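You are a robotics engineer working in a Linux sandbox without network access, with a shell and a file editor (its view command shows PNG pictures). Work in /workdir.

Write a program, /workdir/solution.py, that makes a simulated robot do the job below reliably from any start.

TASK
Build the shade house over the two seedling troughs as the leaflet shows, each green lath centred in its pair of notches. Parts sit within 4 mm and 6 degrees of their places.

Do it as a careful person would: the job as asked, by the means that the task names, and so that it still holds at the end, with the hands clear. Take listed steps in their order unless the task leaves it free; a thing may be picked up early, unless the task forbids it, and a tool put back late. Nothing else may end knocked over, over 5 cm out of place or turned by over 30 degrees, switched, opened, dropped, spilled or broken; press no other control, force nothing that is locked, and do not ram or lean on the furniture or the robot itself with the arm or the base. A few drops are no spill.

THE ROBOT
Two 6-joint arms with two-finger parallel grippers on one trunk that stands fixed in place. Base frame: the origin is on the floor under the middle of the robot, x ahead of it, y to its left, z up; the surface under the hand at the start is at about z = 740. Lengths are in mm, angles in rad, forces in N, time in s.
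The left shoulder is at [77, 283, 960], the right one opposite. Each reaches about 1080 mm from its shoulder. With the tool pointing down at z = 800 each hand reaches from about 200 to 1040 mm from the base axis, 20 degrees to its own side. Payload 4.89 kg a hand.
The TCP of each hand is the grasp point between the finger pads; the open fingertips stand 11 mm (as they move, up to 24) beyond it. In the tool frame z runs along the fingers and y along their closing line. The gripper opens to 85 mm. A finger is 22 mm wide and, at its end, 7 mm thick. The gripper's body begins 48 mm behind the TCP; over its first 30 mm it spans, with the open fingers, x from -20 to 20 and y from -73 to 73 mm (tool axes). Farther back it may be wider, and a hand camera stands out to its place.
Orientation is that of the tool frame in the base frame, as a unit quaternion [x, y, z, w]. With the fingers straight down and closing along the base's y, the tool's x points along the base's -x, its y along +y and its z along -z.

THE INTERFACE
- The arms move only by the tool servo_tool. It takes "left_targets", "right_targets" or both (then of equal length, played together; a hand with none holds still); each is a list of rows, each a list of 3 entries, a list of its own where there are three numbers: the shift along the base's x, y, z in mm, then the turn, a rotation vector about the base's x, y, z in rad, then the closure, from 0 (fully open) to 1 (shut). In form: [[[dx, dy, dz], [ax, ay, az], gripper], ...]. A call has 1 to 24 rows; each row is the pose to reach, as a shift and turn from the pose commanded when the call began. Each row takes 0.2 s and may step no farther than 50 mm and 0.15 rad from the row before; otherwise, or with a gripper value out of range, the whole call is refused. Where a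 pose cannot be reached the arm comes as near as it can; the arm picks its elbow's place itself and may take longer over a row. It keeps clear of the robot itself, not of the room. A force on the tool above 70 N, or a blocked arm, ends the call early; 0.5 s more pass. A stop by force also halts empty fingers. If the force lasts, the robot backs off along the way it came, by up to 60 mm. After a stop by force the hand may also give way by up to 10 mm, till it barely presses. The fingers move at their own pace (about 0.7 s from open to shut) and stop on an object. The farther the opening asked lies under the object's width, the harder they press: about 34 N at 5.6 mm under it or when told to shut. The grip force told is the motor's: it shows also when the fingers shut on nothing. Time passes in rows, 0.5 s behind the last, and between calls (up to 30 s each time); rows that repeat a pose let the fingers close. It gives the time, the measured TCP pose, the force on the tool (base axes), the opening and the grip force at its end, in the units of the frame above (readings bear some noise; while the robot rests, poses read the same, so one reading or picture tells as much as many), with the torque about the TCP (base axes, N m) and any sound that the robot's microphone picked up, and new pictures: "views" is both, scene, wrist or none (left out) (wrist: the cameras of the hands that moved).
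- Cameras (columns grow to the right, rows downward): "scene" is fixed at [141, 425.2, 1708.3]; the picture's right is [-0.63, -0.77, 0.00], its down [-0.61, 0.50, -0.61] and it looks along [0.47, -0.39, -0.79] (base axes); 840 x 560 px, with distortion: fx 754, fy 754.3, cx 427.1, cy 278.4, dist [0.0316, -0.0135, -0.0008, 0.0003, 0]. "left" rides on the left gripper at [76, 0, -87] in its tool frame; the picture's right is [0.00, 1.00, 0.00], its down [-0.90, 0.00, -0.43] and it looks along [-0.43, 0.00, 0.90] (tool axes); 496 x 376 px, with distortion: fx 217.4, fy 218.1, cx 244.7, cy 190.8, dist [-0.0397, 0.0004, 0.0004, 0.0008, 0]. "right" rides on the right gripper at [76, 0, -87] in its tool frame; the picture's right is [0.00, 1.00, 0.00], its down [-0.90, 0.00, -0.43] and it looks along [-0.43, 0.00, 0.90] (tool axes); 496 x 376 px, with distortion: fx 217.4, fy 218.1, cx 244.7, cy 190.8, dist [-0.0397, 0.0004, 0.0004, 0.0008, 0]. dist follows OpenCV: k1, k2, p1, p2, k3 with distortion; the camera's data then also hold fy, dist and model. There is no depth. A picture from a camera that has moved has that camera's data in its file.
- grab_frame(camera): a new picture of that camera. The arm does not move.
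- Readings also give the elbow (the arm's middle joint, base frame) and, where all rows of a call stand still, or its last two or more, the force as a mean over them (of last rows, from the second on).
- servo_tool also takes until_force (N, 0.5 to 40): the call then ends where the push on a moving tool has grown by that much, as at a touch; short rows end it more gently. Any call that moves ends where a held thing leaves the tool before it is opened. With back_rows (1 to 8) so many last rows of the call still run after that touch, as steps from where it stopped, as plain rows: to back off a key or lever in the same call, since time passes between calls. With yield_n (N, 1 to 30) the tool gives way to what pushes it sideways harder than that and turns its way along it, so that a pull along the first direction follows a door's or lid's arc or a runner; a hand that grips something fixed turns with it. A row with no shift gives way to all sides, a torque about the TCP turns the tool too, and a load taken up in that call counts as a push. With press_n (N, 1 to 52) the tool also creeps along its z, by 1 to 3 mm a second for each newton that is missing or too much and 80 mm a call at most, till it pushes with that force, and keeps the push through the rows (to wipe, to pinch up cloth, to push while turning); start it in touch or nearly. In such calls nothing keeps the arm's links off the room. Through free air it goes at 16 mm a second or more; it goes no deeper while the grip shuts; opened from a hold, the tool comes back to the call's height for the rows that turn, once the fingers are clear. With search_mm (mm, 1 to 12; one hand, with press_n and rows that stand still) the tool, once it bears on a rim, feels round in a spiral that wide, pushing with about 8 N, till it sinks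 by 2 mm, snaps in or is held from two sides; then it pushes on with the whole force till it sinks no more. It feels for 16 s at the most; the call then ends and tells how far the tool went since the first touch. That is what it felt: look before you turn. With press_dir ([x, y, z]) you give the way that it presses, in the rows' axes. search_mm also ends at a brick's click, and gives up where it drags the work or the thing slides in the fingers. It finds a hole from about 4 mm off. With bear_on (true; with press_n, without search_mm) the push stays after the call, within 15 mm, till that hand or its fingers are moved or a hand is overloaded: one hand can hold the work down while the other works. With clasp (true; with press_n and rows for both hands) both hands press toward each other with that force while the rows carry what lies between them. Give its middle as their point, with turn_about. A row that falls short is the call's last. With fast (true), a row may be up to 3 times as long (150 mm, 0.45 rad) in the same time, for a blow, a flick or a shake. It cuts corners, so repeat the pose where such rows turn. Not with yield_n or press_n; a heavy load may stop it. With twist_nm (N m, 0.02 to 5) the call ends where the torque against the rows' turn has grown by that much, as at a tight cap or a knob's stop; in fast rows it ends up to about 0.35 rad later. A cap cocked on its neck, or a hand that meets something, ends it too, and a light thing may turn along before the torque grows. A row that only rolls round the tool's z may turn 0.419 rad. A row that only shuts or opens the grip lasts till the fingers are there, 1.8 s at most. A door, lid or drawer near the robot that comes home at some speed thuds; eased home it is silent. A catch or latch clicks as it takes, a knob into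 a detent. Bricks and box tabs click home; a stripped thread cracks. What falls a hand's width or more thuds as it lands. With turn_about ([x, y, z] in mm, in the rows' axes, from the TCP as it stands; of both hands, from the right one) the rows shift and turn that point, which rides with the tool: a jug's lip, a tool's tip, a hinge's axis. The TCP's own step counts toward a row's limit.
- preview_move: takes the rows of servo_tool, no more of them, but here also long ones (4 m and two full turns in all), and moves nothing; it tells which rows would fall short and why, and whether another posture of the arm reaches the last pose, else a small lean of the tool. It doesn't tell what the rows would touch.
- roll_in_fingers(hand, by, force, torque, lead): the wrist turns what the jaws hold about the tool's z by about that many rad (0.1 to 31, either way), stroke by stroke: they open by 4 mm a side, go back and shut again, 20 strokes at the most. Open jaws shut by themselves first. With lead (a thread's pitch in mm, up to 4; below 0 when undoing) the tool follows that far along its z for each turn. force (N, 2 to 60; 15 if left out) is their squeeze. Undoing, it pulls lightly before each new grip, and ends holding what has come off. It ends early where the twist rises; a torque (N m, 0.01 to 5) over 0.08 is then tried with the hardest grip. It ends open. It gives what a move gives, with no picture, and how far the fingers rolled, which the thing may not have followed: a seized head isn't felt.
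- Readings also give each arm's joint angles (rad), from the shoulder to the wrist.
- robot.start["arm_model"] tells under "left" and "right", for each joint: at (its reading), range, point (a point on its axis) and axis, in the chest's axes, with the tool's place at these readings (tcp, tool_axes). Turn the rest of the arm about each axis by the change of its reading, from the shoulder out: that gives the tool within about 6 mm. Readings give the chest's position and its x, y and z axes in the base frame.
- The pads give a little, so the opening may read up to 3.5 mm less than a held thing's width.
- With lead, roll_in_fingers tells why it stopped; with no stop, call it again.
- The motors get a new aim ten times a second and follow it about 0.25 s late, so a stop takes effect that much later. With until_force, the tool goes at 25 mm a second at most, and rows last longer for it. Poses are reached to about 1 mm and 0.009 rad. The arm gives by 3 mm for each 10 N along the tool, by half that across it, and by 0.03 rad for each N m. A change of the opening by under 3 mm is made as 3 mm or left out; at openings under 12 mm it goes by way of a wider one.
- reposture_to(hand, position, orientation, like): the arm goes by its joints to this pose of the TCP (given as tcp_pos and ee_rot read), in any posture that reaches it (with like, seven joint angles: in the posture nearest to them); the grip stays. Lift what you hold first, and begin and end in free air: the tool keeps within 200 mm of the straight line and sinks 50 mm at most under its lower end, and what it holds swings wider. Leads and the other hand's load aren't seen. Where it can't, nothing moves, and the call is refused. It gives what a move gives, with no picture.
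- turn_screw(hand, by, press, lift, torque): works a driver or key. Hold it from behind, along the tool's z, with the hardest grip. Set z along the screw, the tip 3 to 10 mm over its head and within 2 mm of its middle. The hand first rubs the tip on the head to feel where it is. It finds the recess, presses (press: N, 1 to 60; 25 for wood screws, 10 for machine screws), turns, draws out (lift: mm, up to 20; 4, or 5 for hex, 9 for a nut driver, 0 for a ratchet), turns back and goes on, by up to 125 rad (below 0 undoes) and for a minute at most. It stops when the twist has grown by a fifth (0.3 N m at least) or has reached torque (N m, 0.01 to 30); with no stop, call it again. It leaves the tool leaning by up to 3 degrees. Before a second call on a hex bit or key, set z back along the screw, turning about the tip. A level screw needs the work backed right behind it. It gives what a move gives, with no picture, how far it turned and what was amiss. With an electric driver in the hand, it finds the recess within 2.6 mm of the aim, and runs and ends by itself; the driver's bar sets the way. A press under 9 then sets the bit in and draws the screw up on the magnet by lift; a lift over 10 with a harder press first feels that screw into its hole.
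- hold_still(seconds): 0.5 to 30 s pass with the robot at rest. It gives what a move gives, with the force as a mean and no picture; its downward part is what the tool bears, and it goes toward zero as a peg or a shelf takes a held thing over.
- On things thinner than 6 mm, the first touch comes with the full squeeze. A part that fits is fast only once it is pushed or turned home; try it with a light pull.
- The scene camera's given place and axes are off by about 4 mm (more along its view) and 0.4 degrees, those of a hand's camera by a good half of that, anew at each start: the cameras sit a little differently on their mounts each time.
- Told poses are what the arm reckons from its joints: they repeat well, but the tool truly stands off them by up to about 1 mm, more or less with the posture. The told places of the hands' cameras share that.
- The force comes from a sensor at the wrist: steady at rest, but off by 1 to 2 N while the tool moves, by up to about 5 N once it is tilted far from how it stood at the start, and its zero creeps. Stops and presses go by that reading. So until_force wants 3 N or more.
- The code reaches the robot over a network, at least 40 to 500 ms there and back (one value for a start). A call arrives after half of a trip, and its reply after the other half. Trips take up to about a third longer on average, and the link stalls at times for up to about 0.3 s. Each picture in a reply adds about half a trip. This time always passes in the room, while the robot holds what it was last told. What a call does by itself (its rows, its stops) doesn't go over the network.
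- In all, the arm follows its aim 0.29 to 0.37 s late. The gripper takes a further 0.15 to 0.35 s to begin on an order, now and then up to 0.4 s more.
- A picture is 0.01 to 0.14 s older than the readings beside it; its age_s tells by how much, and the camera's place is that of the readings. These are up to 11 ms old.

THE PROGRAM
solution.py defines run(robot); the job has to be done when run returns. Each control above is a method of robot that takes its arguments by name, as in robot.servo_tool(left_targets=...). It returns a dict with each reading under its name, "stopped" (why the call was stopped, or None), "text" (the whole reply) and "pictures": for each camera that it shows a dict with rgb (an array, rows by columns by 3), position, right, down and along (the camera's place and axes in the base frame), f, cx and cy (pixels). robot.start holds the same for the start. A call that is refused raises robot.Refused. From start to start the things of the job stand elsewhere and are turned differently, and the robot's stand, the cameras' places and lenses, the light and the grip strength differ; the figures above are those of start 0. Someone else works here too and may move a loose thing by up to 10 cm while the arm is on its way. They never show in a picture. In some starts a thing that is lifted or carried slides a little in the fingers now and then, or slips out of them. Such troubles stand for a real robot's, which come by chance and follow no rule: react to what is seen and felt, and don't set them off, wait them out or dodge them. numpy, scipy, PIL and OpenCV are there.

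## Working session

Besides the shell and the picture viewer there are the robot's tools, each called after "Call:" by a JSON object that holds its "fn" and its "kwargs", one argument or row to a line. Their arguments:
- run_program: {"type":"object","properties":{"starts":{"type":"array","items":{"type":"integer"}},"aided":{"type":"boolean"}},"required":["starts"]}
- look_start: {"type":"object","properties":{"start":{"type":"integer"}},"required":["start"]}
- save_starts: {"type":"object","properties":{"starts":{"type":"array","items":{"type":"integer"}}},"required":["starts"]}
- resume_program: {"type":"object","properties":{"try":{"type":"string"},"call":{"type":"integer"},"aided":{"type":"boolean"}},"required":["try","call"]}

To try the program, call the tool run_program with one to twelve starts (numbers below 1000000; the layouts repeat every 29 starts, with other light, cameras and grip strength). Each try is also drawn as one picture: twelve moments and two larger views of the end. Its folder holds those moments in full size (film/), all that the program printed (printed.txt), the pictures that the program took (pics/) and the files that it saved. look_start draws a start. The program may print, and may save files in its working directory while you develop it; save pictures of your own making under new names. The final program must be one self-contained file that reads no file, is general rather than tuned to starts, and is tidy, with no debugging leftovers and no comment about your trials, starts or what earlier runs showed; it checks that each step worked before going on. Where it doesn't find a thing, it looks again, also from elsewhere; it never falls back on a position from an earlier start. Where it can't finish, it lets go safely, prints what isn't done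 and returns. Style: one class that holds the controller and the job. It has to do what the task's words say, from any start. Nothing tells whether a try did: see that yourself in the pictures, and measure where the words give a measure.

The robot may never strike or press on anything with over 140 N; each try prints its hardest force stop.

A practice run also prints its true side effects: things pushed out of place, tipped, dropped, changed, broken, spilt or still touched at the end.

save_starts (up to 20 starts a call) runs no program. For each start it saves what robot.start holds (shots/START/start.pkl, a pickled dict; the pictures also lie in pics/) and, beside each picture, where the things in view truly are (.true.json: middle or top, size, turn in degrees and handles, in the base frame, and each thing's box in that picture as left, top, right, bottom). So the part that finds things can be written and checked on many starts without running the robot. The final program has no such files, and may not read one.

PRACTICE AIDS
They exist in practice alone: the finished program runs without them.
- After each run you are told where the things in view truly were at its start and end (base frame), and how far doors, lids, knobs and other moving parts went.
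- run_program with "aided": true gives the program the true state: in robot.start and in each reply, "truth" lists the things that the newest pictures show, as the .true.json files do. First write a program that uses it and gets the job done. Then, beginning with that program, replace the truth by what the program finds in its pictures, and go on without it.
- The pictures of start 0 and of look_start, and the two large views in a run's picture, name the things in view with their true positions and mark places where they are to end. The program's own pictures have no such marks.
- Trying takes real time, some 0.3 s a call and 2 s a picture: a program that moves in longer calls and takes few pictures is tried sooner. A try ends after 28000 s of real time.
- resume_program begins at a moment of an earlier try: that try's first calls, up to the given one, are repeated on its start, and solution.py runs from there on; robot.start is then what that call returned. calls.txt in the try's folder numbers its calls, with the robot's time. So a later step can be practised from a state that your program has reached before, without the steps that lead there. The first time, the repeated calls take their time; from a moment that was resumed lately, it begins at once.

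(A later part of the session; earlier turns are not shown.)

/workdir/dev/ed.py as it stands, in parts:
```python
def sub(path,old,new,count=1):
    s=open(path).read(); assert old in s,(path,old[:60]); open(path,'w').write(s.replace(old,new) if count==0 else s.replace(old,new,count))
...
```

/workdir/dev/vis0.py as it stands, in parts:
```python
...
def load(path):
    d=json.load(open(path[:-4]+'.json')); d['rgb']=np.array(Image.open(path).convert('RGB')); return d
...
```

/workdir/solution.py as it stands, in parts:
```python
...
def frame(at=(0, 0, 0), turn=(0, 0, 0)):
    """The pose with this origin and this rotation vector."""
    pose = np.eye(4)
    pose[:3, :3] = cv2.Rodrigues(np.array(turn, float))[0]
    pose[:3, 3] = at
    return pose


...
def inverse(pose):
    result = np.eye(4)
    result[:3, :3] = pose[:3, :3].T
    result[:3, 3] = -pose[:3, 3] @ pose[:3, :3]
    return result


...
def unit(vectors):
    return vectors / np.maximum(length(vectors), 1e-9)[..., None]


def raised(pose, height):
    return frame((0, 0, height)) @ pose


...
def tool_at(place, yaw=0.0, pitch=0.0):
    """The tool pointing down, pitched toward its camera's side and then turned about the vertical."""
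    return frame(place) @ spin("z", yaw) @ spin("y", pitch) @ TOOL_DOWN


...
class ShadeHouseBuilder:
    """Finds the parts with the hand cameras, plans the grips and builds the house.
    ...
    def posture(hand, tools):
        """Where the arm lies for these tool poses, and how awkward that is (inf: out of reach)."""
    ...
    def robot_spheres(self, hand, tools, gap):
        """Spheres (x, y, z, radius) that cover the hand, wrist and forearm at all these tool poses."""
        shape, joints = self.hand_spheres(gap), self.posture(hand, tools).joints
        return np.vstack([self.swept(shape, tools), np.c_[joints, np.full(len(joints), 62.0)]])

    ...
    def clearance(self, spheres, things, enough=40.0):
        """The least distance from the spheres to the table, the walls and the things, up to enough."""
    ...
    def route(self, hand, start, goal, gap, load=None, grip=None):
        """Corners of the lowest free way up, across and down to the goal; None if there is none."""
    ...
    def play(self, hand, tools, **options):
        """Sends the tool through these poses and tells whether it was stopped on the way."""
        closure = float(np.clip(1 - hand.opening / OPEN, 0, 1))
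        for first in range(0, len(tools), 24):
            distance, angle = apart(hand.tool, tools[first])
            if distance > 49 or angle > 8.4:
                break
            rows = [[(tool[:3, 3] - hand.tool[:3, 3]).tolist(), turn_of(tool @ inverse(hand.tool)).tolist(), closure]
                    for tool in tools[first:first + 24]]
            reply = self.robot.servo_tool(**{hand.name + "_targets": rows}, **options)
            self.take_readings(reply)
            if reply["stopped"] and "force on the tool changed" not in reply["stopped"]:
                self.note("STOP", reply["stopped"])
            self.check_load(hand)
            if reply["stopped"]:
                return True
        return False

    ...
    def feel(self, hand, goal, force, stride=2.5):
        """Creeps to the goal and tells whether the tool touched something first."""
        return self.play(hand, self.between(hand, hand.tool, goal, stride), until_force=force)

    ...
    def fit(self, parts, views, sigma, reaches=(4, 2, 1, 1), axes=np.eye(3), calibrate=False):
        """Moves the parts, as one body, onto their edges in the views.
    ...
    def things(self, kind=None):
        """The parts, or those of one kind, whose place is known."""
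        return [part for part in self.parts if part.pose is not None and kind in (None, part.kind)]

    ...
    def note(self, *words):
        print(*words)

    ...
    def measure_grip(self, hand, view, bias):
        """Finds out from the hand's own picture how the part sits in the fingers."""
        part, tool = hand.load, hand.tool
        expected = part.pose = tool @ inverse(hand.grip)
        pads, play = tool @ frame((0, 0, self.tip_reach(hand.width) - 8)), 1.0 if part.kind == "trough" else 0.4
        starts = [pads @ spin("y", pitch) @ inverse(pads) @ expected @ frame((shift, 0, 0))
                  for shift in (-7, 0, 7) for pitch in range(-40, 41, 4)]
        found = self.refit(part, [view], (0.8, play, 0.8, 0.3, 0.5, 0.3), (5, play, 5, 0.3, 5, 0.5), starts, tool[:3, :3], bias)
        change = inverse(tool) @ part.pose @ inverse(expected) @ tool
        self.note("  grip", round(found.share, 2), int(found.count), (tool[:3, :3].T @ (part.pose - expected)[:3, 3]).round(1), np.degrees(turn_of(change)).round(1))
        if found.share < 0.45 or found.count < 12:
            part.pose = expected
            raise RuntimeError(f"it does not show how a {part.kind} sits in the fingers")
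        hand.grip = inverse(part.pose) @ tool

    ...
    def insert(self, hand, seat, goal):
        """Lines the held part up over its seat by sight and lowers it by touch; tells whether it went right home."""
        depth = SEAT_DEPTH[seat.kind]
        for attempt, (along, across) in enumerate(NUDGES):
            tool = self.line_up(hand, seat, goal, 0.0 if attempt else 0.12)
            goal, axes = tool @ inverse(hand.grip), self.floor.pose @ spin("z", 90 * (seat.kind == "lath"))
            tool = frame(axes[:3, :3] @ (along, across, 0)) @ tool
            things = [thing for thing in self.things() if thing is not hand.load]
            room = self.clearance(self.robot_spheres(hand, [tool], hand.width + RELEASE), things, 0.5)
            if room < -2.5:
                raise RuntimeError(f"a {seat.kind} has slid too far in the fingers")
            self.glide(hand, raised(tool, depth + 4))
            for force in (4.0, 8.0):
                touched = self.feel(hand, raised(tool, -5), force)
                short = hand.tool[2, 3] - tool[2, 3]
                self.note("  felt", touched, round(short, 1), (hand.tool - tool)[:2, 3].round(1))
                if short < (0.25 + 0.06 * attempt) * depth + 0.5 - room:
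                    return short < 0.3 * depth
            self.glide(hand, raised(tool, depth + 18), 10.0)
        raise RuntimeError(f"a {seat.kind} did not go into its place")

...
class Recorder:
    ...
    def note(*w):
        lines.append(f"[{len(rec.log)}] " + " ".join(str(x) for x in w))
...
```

```bash
cd /workdir; cat dev/src/40_find.py; cat dev/dev_run.py dev/rec.py dev/until.py dev/drop_run.py dev/ed.py
```

```text
    # ----------------------------------------------------------------- finding

    def things(self, kind=None):
        """The parts, or those of one kind, whose place is known."""
        return [part for part in self.parts if part.pose is not None and kind in (None, part.kind)]

    @staticmethod
    def likeness(kind, view):
        """How much, from 0 to 1, each pixel has the kind's colour; the glossy posts are paler where bright."""
        red, green, blue = np.moveaxis(view.image + 10, -1, 0)
        redness, blueness, spread = COLOUR[kind]
        pale = np.clip((green - 140) / 650, 0, 0.19) * (kind == "post")
        too_red = np.log(red / green) - (redness - pale + float(view.hand.cast[0]))
        too_blue = np.log(blue / green) - (blueness + pale + float(view.hand.cast[1]))
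        stray = np.where(red > 257, np.maximum(too_red, 0), too_red) ** 2 + too_blue ** 2
        light = {"board": (135 - green) / 25, "leaflet": (green - 135) / 30}.get(kind, (green - 45) / 30)
        return np.clip(1.4 * np.exp(-0.5 * stray / spread ** 2), 0, 1) * np.clip(light, 0, 1)

    def paint(self, view, shades, ground):
        """A picture in which each of the (part, shade) pairs covers the lower ones."""
        picture = np.full(view.clear.shape, ground, np.float32)
        corners = np.array(list(itertools.product((-1, 1), repeat=3)))
        for part, shade in sorted(shades, key=lambda pair: pair[0].pose[2, 3]):
            for pose, half, radius in self.solids(part):
                pixels = self.project(view, carry(pose, corners * (half + radius + 1)))
                cv2.fillConvexPoly(picture, cv2.convexHull(np.round(pixels).astype(np.int32)), shade)
        return picture

    def colour_maps(self, kind, views, levels):
        """Plans of where the views show the kind's colour at these heights; known things of that colour count little."""
        known = [thing for thing in self.things() if thing is not self.board]
        alike = () if kind == "board" else (kind, LOOKALIKE.get(kind), "leaflet")
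        shades = [(thing, 0.25 if thing.kind in alike else 1.0) for thing in known]
        colours = [self.likeness(kind, view) * self.paint(view, shades, 1.0) for view in views]
        grid = np.stack(np.meshgrid(np.arange(*TABLE_X, CELL), np.arange(*TABLE_Y, CELL), [0.0]), -1)[:, :, 0]
        for level in levels:
            points = grid + (*self.middle[:2], level)
            tall = [(thing, 0.0) for thing in known if thing.pose[2, 3] > level + 20 and thing is not self.leaflet]
            total, weights = 0.0, 0.0
            for view, colour in zip(views, colours):
                pixels = self.project(view, points)
                weight = self.sample(view.clear * self.paint(view, tall, 1.0), pixels)
                weight = weight * (400 / length(points - self.eye(view)[:3, 3])) ** 4
                total += weight * self.sample(colour, pixels)
                weights += weight
            yield (total / (weights + 0.03)).astype(np.float32)

    def peaks(self, plan, half, rim_weight, yaws, front_only=False):
        """The scores and flat poses of the likeliest bright rectangles on the plan, the best first."""
        reach = int((np.hypot(*half) + 12) / CELL)
        u, v = np.meshgrid(*[np.arange(-reach, reach + 1) * CELL] * 2)
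        best, best_yaw = np.zeros_like(plan), np.zeros_like(plan)
        for yaw in yaws:
            cos, sin = np.cos(np.radians(yaw)), np.sin(np.radians(yaw))
            along, across = cos * u + sin * v, cos * v - sin * u
            outside = np.maximum(np.abs(along) - half[0], np.abs(across) - half[1])
            inner = np.clip(0.5 - outside / CELL, 0, 1)
            rim = (outside > 3) & (outside < 10) & ((across < 0) | (not front_only))
            score = cv2.filter2D(plan, -1, inner / inner.sum() - rim_weight * rim / rim.sum(), borderType=0)
            best_yaw[score > best] = yaw
            best = np.maximum(best, score)
        while best.max() > 0.2:
            row, column = np.unravel_index(best.argmax(), best.shape)
            place = self.middle[:2] + (TABLE_X[0] + column * CELL, TABLE_Y[0] + row * CELL)
            yield best[row, column], frame((*place, 0)) @ spin("z", best_yaw[row, column])
            cv2.ellipse(best, (int(column), int(row)), (int(half[0] / CELL) + 4, int(half[1] / CELL) + 4),
                        float(best_yaw[row, column]), 0, 360, 0, -1)

    def guesses(self, kind, views, rests, count):
        """Poses in which parts of this kind may lie on something of one of these heights."""
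        x, y, z = np.array(SIZE[kind]) / 2
        if kind == "leaflet":
            foot = frame((0, -12, TABLE_Z)) @ spin("x", LEAFLET_LEAN) @ frame((0, y, 0))
            spots = self.peaks(*self.colour_maps(kind, views, rests), (x, 12), 1.0, range(-135, -44, 3), True)
            return [spot @ foot for _, spot in itertools.islice(spots, count)]
        looks = {"trough": [(kind, (40, 9), z, (0,)), ("leaflet", (x, z), y, (94, -94, 180))],
                 "post": [(kind, (x - TENON, y), z, (0,))],
                 "beam": [(kind, (x, y), z, (0, 90, -90, 180))],
                 "lath": [(kind, (x, y), z, (0, 90))]}.get(kind, [(kind, (x, y), z, (0,))])
        poses = []
        for colour, half, middle, rolls in looks:
            spots = [(score, raised(spot, rest + middle))
                     for rest, plan in zip(rests, self.colour_maps(colour, views, np.add(rests, 2 * middle)))
                     for score, spot in itertools.islice(self.peaks(plan, half, 0.6, range(0, 180, 3)), count)]
            spots = sorted(spots, key=lambda spot: -spot[0])[:count + 2 * len(rests) - 2]
            poses += [spot @ spin("x", roll) for _, spot in spots for roll in rolls]
        return poses

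    def sockets(self, kind):
        """The poses in which the house or the rack would hold a part of this kind."""
        seats = self.seats if self.floor.pose is not None else []
        poses = [self.seat_pose(seat) for seat in seats if seat.kind == kind and seat.part is None]
        if kind == "post" and self.rack.pose is not None:
            standing = frame((0, 0, (SIZE["rack"][2] + SIZE["post"][0]) / 2 - TENON)) @ spin("y", -90)
            poses += [self.rack.pose @ frame((along, 0, 0)) @ standing for along in RACK_HOLES]
        return poses

    def shows_colour(self, part, views):
        """How much the views show the part's colour where it is thought to be; 1 if they can't tell."""
        if part.kind in ("board", "leaflet") or abs(part.pose[2, 0]) > 0.8:
            return 1.0
        x, _, z = np.array(SIZE[part.kind]) / 2
        reach = 32 if part.kind == "trough" else 0.75 * x
        points = carry(raised(part.pose, z), np.linspace((-reach, 0, 0), (reach, 0, 0), 15))
        others, shown = [thing for thing in self.things() if thing is not part], []
        colour = "leaflet" if part.kind == "trough" and self.lies_on(part) else part.kind
        for view in views:
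            pixels = self.project(view, points)[:, None]
            free = (self.sample(view.clear, pixels)[:, 0] > 0.9) & ~self.hidden(self.eye(view)[:3, 3], points, others)
            shown.extend(self.sample(self.likeness(colour, view), pixels)[free, 0])
        return np.mean(shown) if len(shown) > 3 else 1.0

    def balance(self, hand, views):
        """Learns the colour cast of the hand's camera from how the floor's ends show."""
        places = itertools.product(range(-130, 131, 10), range(-80, 81, 10), [SIZE["floor"][2] / 2])
        points, colours = carry(self.floor.pose, np.array([place for place in places if abs(place[0]) > 95])), []
        for view in views:
            pixels = self.project(view, points)[:, None]
            colours.extend(self.sample(view.image, pixels)[self.sample(view.clear, pixels) > 0.9])
        colours = np.array([colour + 10 for colour in colours if 60 < colour.max() < 245])
        if len(colours) > 20:
            hand.cast = np.median(np.log(colours[:, ::2] / colours[:, 1:2]), 0) - COLOUR["floor"][:2]
        self.note("cast", hand.name, len(colours), np.round(hand.cast, 2))

    def best_views(self, part, views, count):
        """The views that show the part best."""
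        points = carry(part.pose, np.outer(np.linspace(-0.5, 0.5, 7), (SIZE[part.kind][0], 0, 0)))

        def shown(view):
            clear = self.sample(view.clear, self.project(view, points)[:, None])[:, 0]
            return np.sum(clear / length(points - self.eye(view)[:3, 3]))

        return sorted(views, key=shown, reverse=True)[:count]

    def judge(self, kind, pose, views, snug=False):
        """Fits a part of this kind from a guessed pose; its merit is 0 where the views don't bear it out.

        A snug part is one that a hole holds close to that pose.
        """
        trial = Record(kind=kind, pose=pose)
        views = self.best_views(trial, views, 5) if kind in SYMMETRIES else views
        if snug:
            found = self.fit([trial], views, (1, 1, 0.7, 0.5, 0.5, 0.5), (3, 2, 1.5, 1))
        else:
            sigma = (10, 10, 4, 0.01, 0.01, 4) if kind in ("board", "rack", "floor") else (10, 10, 10, 12, 12, 6)
            found = self.fit([trial], views, sigma, (12, 8, 5, 3, 2, 1.5, 1))
            if kind in SYMMETRIES and found.share > 0.35 and self.shows_colour(trial, views) > 0.2:
                found = self.refit(trial, views, (1, 1, 1, 1, 1, 1), (5, 5, 5, 5, 5, 3))
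        colour = self.shows_colour(trial, views)
        share, count = (0.8, 100) if kind == "floor" else (0.58, 30)
        sure = found.share > share and found.count > count and colour > 0.2
        trial.merit = sure * found.share * found.count ** 0.3 * (1.1 if snug else 1.0)
        self.note("  judge", kind, snug, round(found.share, 2), int(found.count), round(colour, 2), trial.pose[:3, 3].round(1))
        return trial

    def missing(self, kind=None):
        return [part for part in self.parts if part.pose is None and kind in (None, part.kind)]

    def candidates(self, kind, views, guesses):
        """The fitted poses, the best first, that the views bear out and that lie clear of the known things."""
        trials = [(self.judge(kind, pose, views), None) for pose in guesses]
        trials += [(self.judge(kind, pose, views, snug), kind) for pose in self.sockets(kind) for snug in (True, False)]
        for trial, rivals in sorted(trials, key=lambda pair: -pair[0].merit):
            if trial.merit and (kind not in SYMMETRIES or self.room_for(kind, [trial.pose], self.things(rivals)) > -8):
                yield self.settled(trial)

    def adopt(self, part, pose):
        part.pose, part.searches = pose, 0
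        self.note("found", part.kind, part.pose[:3, 3].round(1), part.pose[:3, 0].round(2), part.pose[:3, 2].round(2))
        if part is self.floor:
            self.lay_out_seats()
        self.count_if_seated(part)

    def find(self, kind, views):
        """Looks in these views for the missing parts of a kind, lying flat; tells whether all are found."""
        missing, rest = self.missing(kind), TABLE_Z + BOARD * (kind not in ("board", "leaflet"))
        if missing:
            guesses = self.guesses(kind, views, [rest], len(missing) + 2)
            for part, pose in zip(missing, self.candidates(kind, views, guesses)):
                self.adopt(part, pose)
        return not self.missing(kind)

    @staticmethod
    def settled(part):
        """The part's pose, turned in itself so that z or x is up, and levelled if it nearly is."""
        pose = max((part.pose @ turn for turn in SYMMETRIES.get(part.kind, [np.eye(4)])),
                   key=lambda pose: pose[2, 2] + 2 * pose[2, 0] * (abs(pose[2, 0]) > 0.7))
        axis = pose[:3, np.abs(pose[2, :3]).argmax()]
        lean = np.cross(axis * np.sign(axis[2]), UP)
        if part.kind != "leaflet" and length(lean) < 0.06 and (abs(pose[2, 0]) < 0.015 or abs(pose[2, 0]) > 0.9997):
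            pose = frame(pose[:3, 3], lean) @ frame(-pose[:3, 3]) @ pose
        return pose

    def find_rack(self, views):
        """Finds the board, and on one of its two ends the rack."""
        if self.find("board", views) and self.rack.pose is None:
            places = [self.board.pose @ spin("z", turn) @ frame(RACK_ON_BOARD) for turn in (0, 180)]
            trial = max((self.judge("rack", place, views) for place in places), key=lambda trial: trial.merit)
            self.rack.pose = trial.pose if trial.merit else None

    def look_at(self, hand, point, distance, yaw=0.0, pitch=0.0):
        """A list with a picture of the point, taken from as near overhead as the arm can; empty if it can't."""
        for lean, further in itertools.product((0, 12, 24, 36), (0, 45)):
            outward = unit(np.cross(point - hand.base, UP)) * np.radians(lean)
            goal = frame(point, outward) @ tool_at((0, 0, 0), yaw, pitch) @ frame((-20, 0, -distance - further))
            room = self.clearance(self.robot_spheres(hand, [goal], hand.opening), self.things())
            if room > MARGIN and self.posture(hand, goal).effort[0] < 3 and self.travel(hand, goal):
                return [self.look(hand)]
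        return []

    def look_round(self, point, radius, distance, count=4):
        """Pictures from a ring of places over the point, by the hand that is out if it is near enough."""
        views = []
        for place in circle(point[:2], radius, count):
            for hand in sorted(self.hands.values(), key=lambda hand: 300 * hand.parked - hand.side * point[1]):
                hand.opening = OPEN if hand.tool[2, 3] > 950 else max(hand.opening, 30.0)
                taken = self.look_at(hand, np.append(place, point[2]), distance)
                views += taken
                if taken:
                    break
        return views

    def look_over(self, hand, shift=0.0):
        """Pictures from high above of the hand's half of the work."""
        places = ((-110, 330), (60, 300), (-60, 30))
        return sum((self.look_at(hand, self.middle + (x + shift, y * hand.side, 0), 325)
                    for x, y in places), [])

    def calibrate(self, hand, far_views):
        """Learns how the camera really sits on the hand from pictures of the floor from all sides."""
        views, centre = [], self.floor.pose[:3, 3]
        for distance, yaw, pitch in ((165, 85, -15), (190, 0, 20), (150, -85, 0), (180, -160, 10)):
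            views += self.look_at(hand, centre, distance, yaw * hand.side, pitch)
        found = self.fit([self.floor], views + far_views, (8, 8, 2, 0.01, 0.01, 2), (10, 6, 4, 2, 1, 1), calibrate=True)
        self.note("calibrated", hand.name, len(views), round(found.share, 2), self.floor.pose[:3, 3].round(2))
        return views

    def survey(self):
        """Finds everything on the table."""
        for hand in self.hands.values():
            self.glide(hand, raised(hand.tool, max(0, 1060 - hand.tool[2, 3])))
        views = []
        for hand, x in itertools.product(self.hands.values(), (600, 750, 450)):
            if self.floor.pose is None:
                views += self.look_at(hand, np.array([x, 30 * hand.side, TABLE_Z]), 325)
                for hand.cast in CASTS:
                    if self.find("floor", views):
                        break
        if self.floor.pose is None:
            raise RuntimeError("the floor is not to be seen")
        self.middle[:2] = self.floor.pose[:2, 3]
        for hand in self.hands.values():
            for shift in (0, 90):
                if not shift or self.leaflet.pose is None:
                    views += self.look_over(hand, shift)
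                    self.balance(hand, [view for view in views if view.hand is hand])
                    self.find("leaflet", views)
            views += self.calibrate(hand, [view for view in views if view.hand is hand])
        self.leaflet.pose = None
        self.find("leaflet", views)
        self.find_rack(views)
        for kind in ("post", "trough", "beam", "lath"):
            self.find(kind, views)

    def lose(self, part):
        """Forgets where a part is, but not where it last was."""
        part.last_place, part.pose = part.pose[:3, 3], None
        if part.seat is not None:
            part.seat.part = part.seat = None

    def search(self, part):
        """Looks for a missing part round where it last was, then all over the table."""
        part.searches += 1
        centre, views = np.append(part.last_place[:2], TABLE_Z + 30), []
        for ring in ((60, 250, 4), (190, 250, 6), None):
            if ring:
                views += self.look_round(centre + (25 * (part.searches - 1), 0, 0), *ring)
            for hand in () if ring else self.hands.values():
                views += self.look_over(hand, -40) + self.look_over(hand, 130)
            self.check_things(views)
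            if part is self.board or part is self.rack:
                self.find_rack(views)
            elif part.kind not in SYMMETRIES:
                self.find(part.kind, views)
            elif views:
                self.home_in(part, views)
            if part.pose is not None:
                return

    def home_in(self, part, views):
        """Takes a closer look at what may be the part, and adopts it if that bears it out."""
        for _ in range(2):
            guesses = self.guesses(part.kind, views, TABLE_Z + np.array(RESTS), 3)
            pose = next(self.candidates(part.kind, views, guesses), None)
            if pose is None:
                return
            close = self.look_round(pose[:3, 3], 45, 160)
            views += close
            rolled = [pose @ spin("x", roll) for roll in range(0, 1 if part.kind == "post" else 360, 90)]
            for better in self.candidates(part.kind, close if len(close) > 2 else views, rolled):
                if apart(better, pose)[0] < 40:
                    part.strayed = True
                    self.adopt(part, better)
                    return

    def count_if_seated(self, part):
        """Counts the part as built in if its ends, of a post the upper one, are where an empty seat wants them."""
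        for seat in self.seats if self.floor.pose is not None else []:
            if seat.kind == part.kind and seat.part is None:
                goal = self.nearest_turn(seat.kind, self.seat_pose(seat), part.pose)
                ends, slant = np.outer((-0.4, 0.4), (SIZE[part.kind][0], 0, 0)), 4.5
                if part.kind == "post":
                    ends, slant = ends[carry(goal, ends)[:, 2].argmax(), None], 7.0
                misfit = length(carry(part.pose, ends) - carry(goal, ends)).max()
                if misfit < 8:
                    self.note("  misfit", (carry(part.pose, ends) - carry(goal, ends)).ravel().round(1), round(apart(part.pose, goal)[1], 1))
                if misfit < 2.6 and apart(part.pose, goal)[1] < slant:
                    part.seat, seat.part, part.strayed = seat, part, False
                    part.pose = goal if part.kind == "post" else part.pose

    def house(self):
        return [self.floor] + [seat.part for seat in self.seats if seat.part is not None]

    def covered(self, part):
        """Whether the part is in its seat and later parts have been built over it."""
        later = {"trough": "lath", "post": "beam", "beam": "lath"}.get(part.kind)
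        return part.seat is not None and any(seat.kind == later and seat.part for seat in self.seats)

    def check_things(self, views):
        """Follows the house and the parts in these views, and loses those that are gone."""
        if self.floor.pose is not None:
            found = self.fit(self.house(), views, (1.5, 1.5, 0.5, 0.01, 0.01, 0.3))
            if found.visible > 40 and found.share < 0.35:
                self.note("  house lost", round(found.share, 2), int(found.visible))
                for part in self.house():
                    self.lose(part)
        held = [hand.load for hand in self.hands.values()]
        for part in self.things():
            if part.kind not in SYMMETRIES or any(part is load for load in held):
                continue
            before = part.pose
            if part.seat is None:
                found = self.fit([part], views, (2, 2, 0.2, 0.1, 0.1, 1), (5, 3, 1.5, 1))
            else:
                found = self.fit([part], views, (0.5, 0.5, 0.1, 0.05, 0.05, 0.1), (2, 1, 1))
            if found.visible > 25 and not self.covered(part):
                colour = self.shows_colour(part, views)
                if found.share < 0.5 or colour < 0.3:
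                    self.note("  doubt", part.kind, before[:3, 3].round(), round(found.share, 2), int(found.visible), round(colour, 2))
                if found.share < (0.3 if colour > 0.2 else 0.65):
                    self.lose(part)
                    continue
            if found.visible < 15 or found.share < 0.5 or (part.seat is not None and part.kind != "beam"):
                part.pose = before

    def note(self, *words):
        print(*words)

def run(robot):
    rec = Recorder(robot)
    b = ShadeHouseBuilder(rec)
    lines = []
    def note(*w):
        lines.append(f"[{len(rec.log)}] " + " ".join(str(x) for x in w))
    b.note = note
    import builtins
    real = builtins.print
    globals()['print'] = lambda *w: (note('PRINT', *w), real(*w))
    try:
        b.run()
    except Exception:
        note(traceback.format_exc()); real(traceback.format_exc()[-600:])
    finally:
        rec.save(); open('notes.txt', 'w').write("\n".join(lines) + "\n")
import pickle, time, traceback, atexit
class Recorder:
    def __init__(s, robot):
        s._r = robot; s.start = robot.start; s.Refused = robot.Refused; s.log = [('start', {}, robot.start)]
    def __getattr__(s, name):
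        def call(**kw):
            r = getattr(s._r, name)(**kw); s.log.append((name, kw, r)); return r
        return call
    def save(s):
        out = []
        for name, kw, r in s.log:
            r = dict(r)
            if r.get('pictures'):
                r['pictures'] = {k: dict(p, rgb=cv2.imencode('.png', np.ascontiguousarray(p['rgb']))[1]) for k, p in r['pictures'].items()}
            out.append((name, kw, r))
        pickle.dump(out, open('rec.pkl', 'wb'))
def _step(self, plain=ShadeHouseBuilder.step):
    if self.seats and all(s.part for s in self.seats if s.kind == UNTIL): return False
    return plain(self)
ShadeHouseBuilder.step = _step
import random
def run(robot):
    rec = Recorder(robot)
    b = ShadeHouseBuilder(rec)
    lines = []
    def note(*w):
        lines.append(f"[{len(rec.log)}] " + " ".join(str(x) for x in w))
    b.note = note
    import builtins
    real = builtins.print
    globals()['print'] = lambda *w: note('PRINT', *w)
    rng = random.Random(float(robot.start['pictures']['left']['rgb'].sum()))
    plain = rec.__getattr__('servo_tool')
    st = dict(left=None, load=None, n=0)
    def servo_tool(**kw):
        h = 'left' if 'left_targets' in kw else 'right'; hand = b.hands[h]; key = h + '_targets'; rows = kw[key]
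        if hand.load is None: st['load'] = None; return plain(**kw)
        if st['load'] is None:
            st['load'] = hand.load; kind = hand.load.kind
            st['left'] = rng.randint(3, 15) if rng.random() < CHANCE[kind] and st['n'] < 5 and not hasattr(hand.load, 'fell') else None
        if st['left'] is None or 'until_force' in kw or len(rows) < 2: return plain(**kw)
        if st['left'] >= len(rows): st['left'] -= len(rows); return plain(**kw)
        k = st['left']; st['left'] = None; st['n'] += 1; hand.load.fell = True
        opened = 1 - (hand.width + 5) / 85
        rows = [[r[0], r[1], r[2] if i < k - 1 else opened] for i, r in enumerate(rows[:k + 2])]
        plain(**{key: (rows + [rows[-1]] * 3)[:24]})
        r = dict(plain(**{key: [[[0, 0, 0], [0, 0, 0], 1.0]] * 3}))
        r['stopped'] = 'the held thing left the tool'
        note('DROP', hand.load.kind); return r
    rec.servo_tool = servo_tool
    try:
        b.run()
    except Exception:
        note(traceback.format_exc()); real(traceback.format_exc()[-600:])
    finally:
        rec.save(); open('notes.txt', 'w').write("\n".join(lines) + "\n"); real([l for l in lines if 'PRINT' in l][-2:])
CHANCE = dict(trough=0.3, post=0.45, beam=0.4, lath=0.2)
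def sub(path,old,new,count=1):
    s=open(path).read(); assert old in s,(path,old[:60]); open(path,'w').write(s.replace(old,new) if count==0 else s.replace(old,new,count))
def between(path,a,b,new):
    s=open(path).read(); i=s.index(a); j=s.index(b,i) if b else len(s); open(path,'w').write(s[:i]+new+s[j:])
H,A,V,F,P,J=['/workdir/dev/src/'+n for n in('10_head.py','20_arm.py','30_vision.py','40_find.py','50_plan.py','60_job.py')]
```

```bash
cd /workdir; cp -r dev/src dev/src_v14; cat > /tmp/e.py <<'EOF'
import sys; sys.path.insert(0,'/workdir/dev')
from ed import *
import re
sub(A,'''            if reply["stopped"] and "force on the tool changed" not in reply["stopped"]:
''','''            if reply["stopped"] and "force on the tool changed" not in reply["stopped"]:  #D
''')
sub(J,'''        change = inverse(tool) @ part.pose @ inverse(expected) @ tool
''','''        change = inverse(tool) @ part.pose @ inverse(expected) @ tool  #D
''')
sub(J,'''                touched = self.feel(hand, raised(tool, -5), force)
''','''                self.feel(hand, raised(tool, -5), force)
''')
sub(J,'''self.note("  felt", touched, round''','''self.note("  felt", force, round''')
sub(F,'''        found = self.fit([self.floor], views + far_views,''','''        self.fit([self.floor], views + far_views,''')
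sub(F,'''len(views), round(found.share, 2), self.floor''','''len(views), self.floor''')
sub(F,'''                if misfit < 8:
''','''                if misfit < 8:  #D
''')
sub(F,'''                if found.share < 0.5 or colour < 0.3:
''','''                if found.share < 0.5 or colour < 0.3:  #D
''')
sub(F,'''    def note(self, *words):
        print(*words)

''','''    def note(self, *words):  #D
        print(*words)  #D
  #D
''')
EOF
python /tmp/e.py
cat > dev/build.py <<'EOF'
import sys,glob
def source():
    return ''.join(open(f).read() for f in sorted(glob.glob('/workdir/dev/src/*.py')))
def final():
    lines=[l for l in source().split('\n') if not l.rstrip().endswith('#D') and not l.strip().startswith('self.note(')]
    return '\n'.join(lines)
if __name__=='__main__':
    s=source() if sys.argv[1:] else final()
    for extra in sys.argv[1:]: s+='\n\n'+open(extra).read()
    open('/workdir/solution.py','w').write(s)
EOF
python dev/build.py; python -m py_compile solution.py && grep -n "note\|#D" solution.py; wc solution.py; awk 'length>120' solution.py | wc -l; awk 'length>130' solution.py | wc -l; python -m pyflakes solution.py 2>&1 | head
```

```text
 1506 10373 83652 solution.py
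15
2
python3.13: No module named pyflakes
```

Call:
{"fn": "run_program", "kwargs": {
  "starts": [200,201,202,203],
  "aided": false
}}

```text
start 200: the program ran to its end; ended at 629 s after 350 calls; force stops 0; side effects: none; picture: runs/019_start200/film.png
truly, at the start (base frame, mm): seedling trough middle [600.0, 298.0, 772.0], turned -90.0 degrees; seedling trough middle [680.0, 342.0, 772.0], turned -78.0 degrees; round post middle [775.0, 388.0, 825.0], turned -90.0 degrees; round post middle [775.0, 328.0, 825.0], turned -90.0 degrees; round post middle [775.0, 268.0, 825.0], turned -90.0 degrees; round post middle [775.0, 208.0, 825.0], turned -90.0 degrees; notched beam middle [599.0, -2.0, 761.0], turned -90.0 degrees; notched beam middle [530.0, 274.0, 761.0], turned 92.0 degrees; green lath middle [695.0, -182.0, 757.0], turned -90.0 degrees; green lath middle [695.0, -226.0, 757.0], turned -90.0 degrees; green lath middle [695.0, -270.0, 757.0], turned -90.0 degrees; green lath middle [695.0, -314.0, 757.0], turned -90.0 degrees; green lath middle [695.0, -358.0, 757.0], turned -90.0 degrees; green lath middle [663.0, -428.0, 757.0], turned -87.0 degrees; black potting board middle [675.0, -2.0, 755.0], turned -90.0 degrees; shade house floor middle [730.0, -2.0, 762.0], turned -90.0 degrees
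truly, at the end (base frame, mm): seedling trough middle [768.0, -2.0, 786.0], turned 90.0 degrees; seedling trough middle [692.0, -2.0, 786.0], turned -90.0 degrees; round post middle [659.0, 120.0, 827.0], turned -120.0 degrees; round post middle [799.0, 120.0, 827.0], turned -105.0 degrees; round post middle [800.0, -124.0, 827.0], turned -120.0 degrees; round post middle [659.0, -124.0, 827.0], turned -120.0 degrees; notched beam middle [799.0, -2.0, 891.0], turned -90.0 degrees; notched beam middle [659.0, -2.0, 891.0], turned 90.0 degrees; green lath middle [730.0, -94.0, 899.0], turned -90.0 degrees; green lath middle [729.0, 16.0, 899.0], turned -90.0 degrees; green lath middle [729.0, 90.0, 899.0], turned -90.0 degrees; green lath middle [729.0, 53.0, 899.0], turned -90.0 degrees; green lath middle [729.0, -20.0, 899.0], turned -90.0 degrees; green lath middle [729.0, -57.0, 899.0], turned -90.0 degrees
The shade house is built.

start 201: the program ran to its end; ended at 614 s after 323 calls; force stops 0; side effects: none; picture: runs/019_start201/film.png
truly, at the start (base frame, mm): seedling trough middle [505.0, 274.0, 772.0], turned -86.0 degrees; seedling trough middle [638.0, 372.0, 772.0], turned -103.0 degrees; round post middle [725.0, 388.0, 825.0], turned -90.0 degrees; round post middle [725.0, 328.0, 825.0], turned -90.0 degrees; round post middle [725.0, 268.0, 825.0], turned -90.0 degrees; round post middle [725.0, 208.0, 825.0], turned -90.0 degrees; notched beam middle [549.0, -2.0, 761.0], turned -90.0 degrees; notched beam middle [503.0, -32.0, 761.0], turned -87.0 degrees; green lath middle [645.0, -182.0, 757.0], turned -90.0 degrees; green lath middle [672.0, -224.0, 757.0], turned -92.0 degrees; green lath middle [645.0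, -270.0, 757.0], turned -90.0 degrees; green lath middle [645.0, -314.0, 757.0], turned -90.0 degrees; green lath middle [645.0, -358.0, 757.0], turned -90.0 degrees; green lath middle [645.0, -402.0, 757.0], turned -90.0 degrees; black potting board middle [625.0, -2.0, 755.0], turned -90.0 degrees; shade house floor middle [680.0, -2.0, 762.0], turned -90.0 degrees
truly, at the end (base frame, mm): seedling trough middle [642.0, -2.0, 786.0], turned -90.0 degrees; seedling trough middle [718.0, -2.0, 786.0], turned 90.0 degrees; round post middle [610.0, -124.0, 827.0], turned -135.0 degrees; round post middle [750.0, -124.0, 827.0], turned -120.0 degrees; round post middle [750.0, 120.0, 827.0], turned -105.0 degrees; round post middle [610.0, 120.0, 827.0], turned -105.0 degrees; notched beam middle [610.0, -2.0, 891.0], turned -90.0 degrees; notched beam middle [751.0, -2.0, 891.0], turned -90.0 degrees; green lath middle [680.0, -94.0, 899.0], turned -90.0 degrees; green lath middle [680.0, -20.0, 899.0], turned -90.0 degrees; green lath middle [680.0, 90.0, 899.0], turned -90.0 degrees; green lath middle [680.0, 53.0, 899.0], turned -90.0 degrees; green lath middle [680.0, 16.0, 899.0], turned -90.0 degrees; green lath middle [680.0, -57.0, 899.0], turned -90.0 degrees
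The shade house is built.

start 202: the program crashed; ended at 5 s after 3 calls; force stops 0; side effects: none; picture: runs/019_start202/film.png
truly, at the start (base frame, mm): seedling trough middle [532.0, 252.0, 772.0], turned -74.0 degrees; seedling trough middle [635.0, 298.0, 772.0], turned -90.0 degrees; round post middle [725.0, 388.0, 825.0], turned -90.0 degrees; round post middle [725.0, 328.0, 825.0], turned -90.0 degrees; round post middle [725.0, 268.0, 825.0], turned -90.0 degrees; round post middle [725.0, 208.0, 825.0], turned -90.0 degrees; notched beam middle [549.0, -2.0, 761.0], turned -90.0 degrees; notched beam middle [496.0, -2.0, 761.0], turned -90.0 degrees; green lath middle [645.0, -182.0, 757.0], turned -90.0 degrees; green lath middle [645.0, -226.0, 757.0], turned -90.0 degrees; green lath middle [645.0, -270.0, 757.0], turned -90.0 degrees; green lath middle [742.0, -310.0, 757.0], turned 85.0 degrees; green lath middle [645.0, -358.0, 757.0], turned -90.0 degrees; green lath middle [645.0, -402.0, 757.0], turned -90.0 degrees; shade house floor middle [680.0, -2.0, 762.0], turned -90.0 degrees; black potting board middle [625.0, -2.0, 755.0], turned -90.0 degrees
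truly, at the end (base frame, mm): seedling trough middle [532.0, 252.0, 772.0], turned -74.0 degrees; seedling trough middle [635.0, 298.0, 772.0], turned -90.0 degrees; round post middle [725.0, 388.0, 825.0], turned -90.0 degrees; round post middle [725.0, 328.0, 825.0], turned -90.0 degrees; round post middle [725.0, 268.0, 825.0], turned -90.0 degrees; round post middle [725.0, 208.0, 825.0], turned -90.0 degrees; notched beam middle [549.0, -2.0, 761.0], turned -90.0 degrees; notched beam middle [496.0, -2.0, 761.0], turned -90.0 degrees; green lath middle [645.0, -182.0, 757.0], turned -90.0 degrees; green lath middle [645.0, -226.0, 757.0], turned -90.0 degrees; green lath middle [645.0, -270.0, 757.0], turned -90.0 degrees; green lath middle [742.0, -310.0, 757.0], turned 85.0 degrees; green lath middle [645.0, -358.0, 757.0], turned -90.0 degrees; green lath middle [645.0, -402.0, 757.0], turned -90.0 degrees
Traceback (most recent call last):
  File "solution.py", line 1506, in run
    ShadeHouseBuilder(robot).run()
    ~~~~~~~~~~~~~~~~~~~~~~~~~~~~^^
  File "solution.py", line 1486, in run
    self.build()
    ~~~~~~~~~~^^
  File "solution.py", line 1471, in build
    self.survey()
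    ~~~~~~~~~~~^^
  File "solution.py", line 919, in survey
    if self.find("floor", views):
       ~~~~~~~~~^^^^^^^^^^^^^^^^
  File "solution.py", line 851, in find
    guesses = self.guesses(kind, views, [rest], len(missing) + 2)
  File "solution.py", line 759, in guesses
    for rest, plan in zip(rests, self.colour_maps(colour, views, np.add(rests, 2 * middle)))
                      ~~~^^^^^^^^^^^^^^^^^^^^^^^^^^^^^^^^^^^^^^^^^^^^^^^^^^^^^^^^^^^^^^^^^^^
  File "solution.py", line 722, in colour_maps
    yield (total / (weights + 0.03)).astype(np.float32)
          ^^^^^^^^^^^^^^^^^^^^^^^^^^^^^^^^^
AttributeError: 'float' object has no attribute 'astype'

start 203: the program ran to its end; ended at 601 s after 349 calls; force stops 0; side effects: none; picture: runs/019_start203/film.png
truly, at the start (base frame, mm): seedling trough middle [495.0, 376.0, 772.0], turned 87.0 degrees; seedling trough middle [607.0, 340.0, 772.0], turned 87.0 degrees; round post middle [725.0, 388.0, 825.0], turned -90.0 degrees; round post middle [725.0, 328.0, 825.0], turned -90.0 degrees; round post middle [725.0, 268.0, 825.0], turned -90.0 degrees; round post middle [725.0, 208.0, 825.0], turned -90.0 degrees; notched beam middle [549.0, -2.0, 761.0], turned -90.0 degrees; notched beam middle [496.0, -2.0, 761.0], turned -90.0 degrees; green lath middle [645.0, -182.0, 757.0], turned -90.0 degrees; green lath middle [645.0, -226.0, 757.0], turned -90.0 degrees; green lath middle [645.0, -270.0, 757.0], turned -90.0 degrees; green lath middle [645.0, -314.0, 757.0], turned -90.0 degrees; green lath middle [645.0, -358.0, 757.0], turned -90.0 degrees; green lath middle [645.0, -402.0, 757.0], turned -90.0 degrees; shade house floor middle [680.0, -2.0, 762.0], turned -90.0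 degrees; black potting board middle [625.0, -2.0, 755.0], turned -90.0 degrees
truly, at the end (base frame, mm): seedling trough middle [642.0, -2.0, 786.0], turned -90.0 degrees; seedling trough middle [718.0, -2.0, 786.0], turned -90.0 degrees; round post middle [610.0, -124.0, 827.0], turned -135.0 degrees; round post middle [750.0, 120.0, 827.0], turned -105.0 degrees; round post middle [750.0, -124.0, 827.0], turned -121.0 degrees; round post middle [610.0, 121.0, 827.0], turned -105.0 degrees; notched beam middle [610.0, -2.0, 891.0], turned -90.0 degrees; notched beam middle [751.0, -2.0, 891.0], turned -90.0 degrees; green lath middle [681.0, -94.0, 899.0], turned -90.0 degrees; green lath middle [679.0, 17.0, 899.0], turned -90.0 degrees; green lath middle [680.0, 90.0, 899.0], turned -90.0 degrees; green lath middle [680.0, 53.0, 899.0], turned -90.0 degrees; green lath middle [680.0, -20.0, 899.0], turned -90.0 degrees; green lath middle [680.0, -57.0, 899.0], turned -90.0 degrees
The shade house is built.
```

```bash
cd /workdir; cat runs/019_start202/calls.txt | head; ls runs/019_start202 runs/019_start202/*/ | head -40; cat runs/019_start202/printed.txt | head -5
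```

```text
1 1.7 s servo_tool
2 2.8 s servo_tool
3 5.0 s servo_tool
runs/019_start202:
calls.txt
film
film.png
pics
printed.txt
solution.py

runs/019_start202/film/:
00_0s.png
01_0s.png
02_0s.png
03_0s.png
04_0s.png
05_0s.png
06_5s.png
07_5s.png
08_5s.png
09_5s.png
10_5s.png
11_5s.png

runs/019_start202/pics/:
000_left.json
000_left.png
000_right.json
000_right.png
000_scene.json
000_scene.png
Traceback (most recent call last):
```

Call:
{"fn": "save_starts", "kwargs": {
  "starts": [202]
}}

```text
shots/202: start.pkl, pics/000_scene.true.json, pics/000_right.true.json, pics/000_left.true.json
```

```bash
cd /workdir; cat > /tmp/t.py <<'EOF'
import pickle, sys, numpy as np
sys.path.insert(0,'/workdir')
import solution as S
st=pickle.load(open('shots/202/start.pkl','rb'))
for k in st:
    if k not in('pictures','arm_model','text'): print(k, st[k])
class R: start=st
b=S.ShadeHouseBuilder(R)
for h in b.hands.values():
    print(h.name,h.base,h.tool.round(2), b.posture(h,h.tool).effort)
h=b.hands['left']
import itertools
point=np.array([600,30,740.])
t=S.raised(h.tool,max(0,1060-h.tool[2,3]))
print('eff',b.posture(h,t).effort)
for lean, further in itertools.product((0, 12, 24, 36), (0, 45)):
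    outward = S.unit(np.cross(point - h.base, S.UP)) * np.radians(lean)
    goal = S.frame(point, outward) @ S.tool_at((0, 0, 0), 0, 0) @ S.frame((-20, 0, -325 - further))
    room = b.clearance(b.robot_spheres(h, [goal], h.opening), b.things())
    print(lean,further,room,b.posture(h,goal).effort, b.route(h,t,goal,85) is not None)
EOF
python /tmp/t.py
```

```text
stopped None
time 0.0
left_tcp_pos [394.4, 613.8, 1025.0]
left_ee_rot [-0.001, 1.0, 0.0, 0.0]
left_wrist_force [0.0, 0.0, 0.0]
left_moment [0.0, 0.0, 0.0]
left_finger_gap 85.2
left_gripper_force 0.1
left_joint angles [-0.878, -0.276, 0.0, 2.11, 1.834, 1.571, -0.878]
left_elbow [-9.2, 325.9, 1369.0]
right_tcp_pos [682.2, -354.0, 1001.2]
right_ee_rot [-0.001, 1.0, -0.002, 0.001]
right_wrist_force [0.0, 0.0, 0.0]
right_moment [0.0, 0.0, 0.0]
right_finger_gap 85.2
right_gripper_force 0.1
right_joint angles [-0.11, 0.328, 0.0, 1.552, 1.881, 1.574, -0.11]
right_elbow [197.0, -428.1, 1362.0]
chest position [0.0, -0.1, 959.9]
chest axes [[1.0, 0.0004, 0.0], [-0.0004, 1.0, 0.0], [0.0, 0.0, 1.0]]
left [ 60.  419.9 959.9] [[-1.000e+00 -0.000e+00 -0.000e+00  3.944e+02]
 [-0.000e+00  1.000e+00 -0.000e+00  6.138e+02]
 [ 0.000e+00  0.000e+00 -1.000e+00  1.025e+03]
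 [ 0.000e+00  0.000e+00  0.000e+00  1.000e+00]] [0.07699569]
right [  60.  -420.1  959.9] [[-1.0000e+00 -0.0000e+00  0.0000e+00  6.8220e+02]
 [-0.0000e+00  1.0000e+00 -0.0000e+00 -3.5400e+02]
 [-0.0000e+00 -0.0000e+00 -1.0000e+00  1.0012e+03]
 [ 0.0000e+00  0.0000e+00  0.0000e+00  1.0000e+00]] [0.00122124]
eff [0.07699569]
0 0 40.0 [0.01685467] False
0 45 40.0 [0.01685467] False
12 0 40.0 [0.01370754] False
12 45 40.0 [0.01338441] False
24 0 40.0 [0.01048987] False
24 45 40.0 [0.00964452] False
36 0 40.0 [0.00722882] False
36 45 40.0 [0.00557668] False
```

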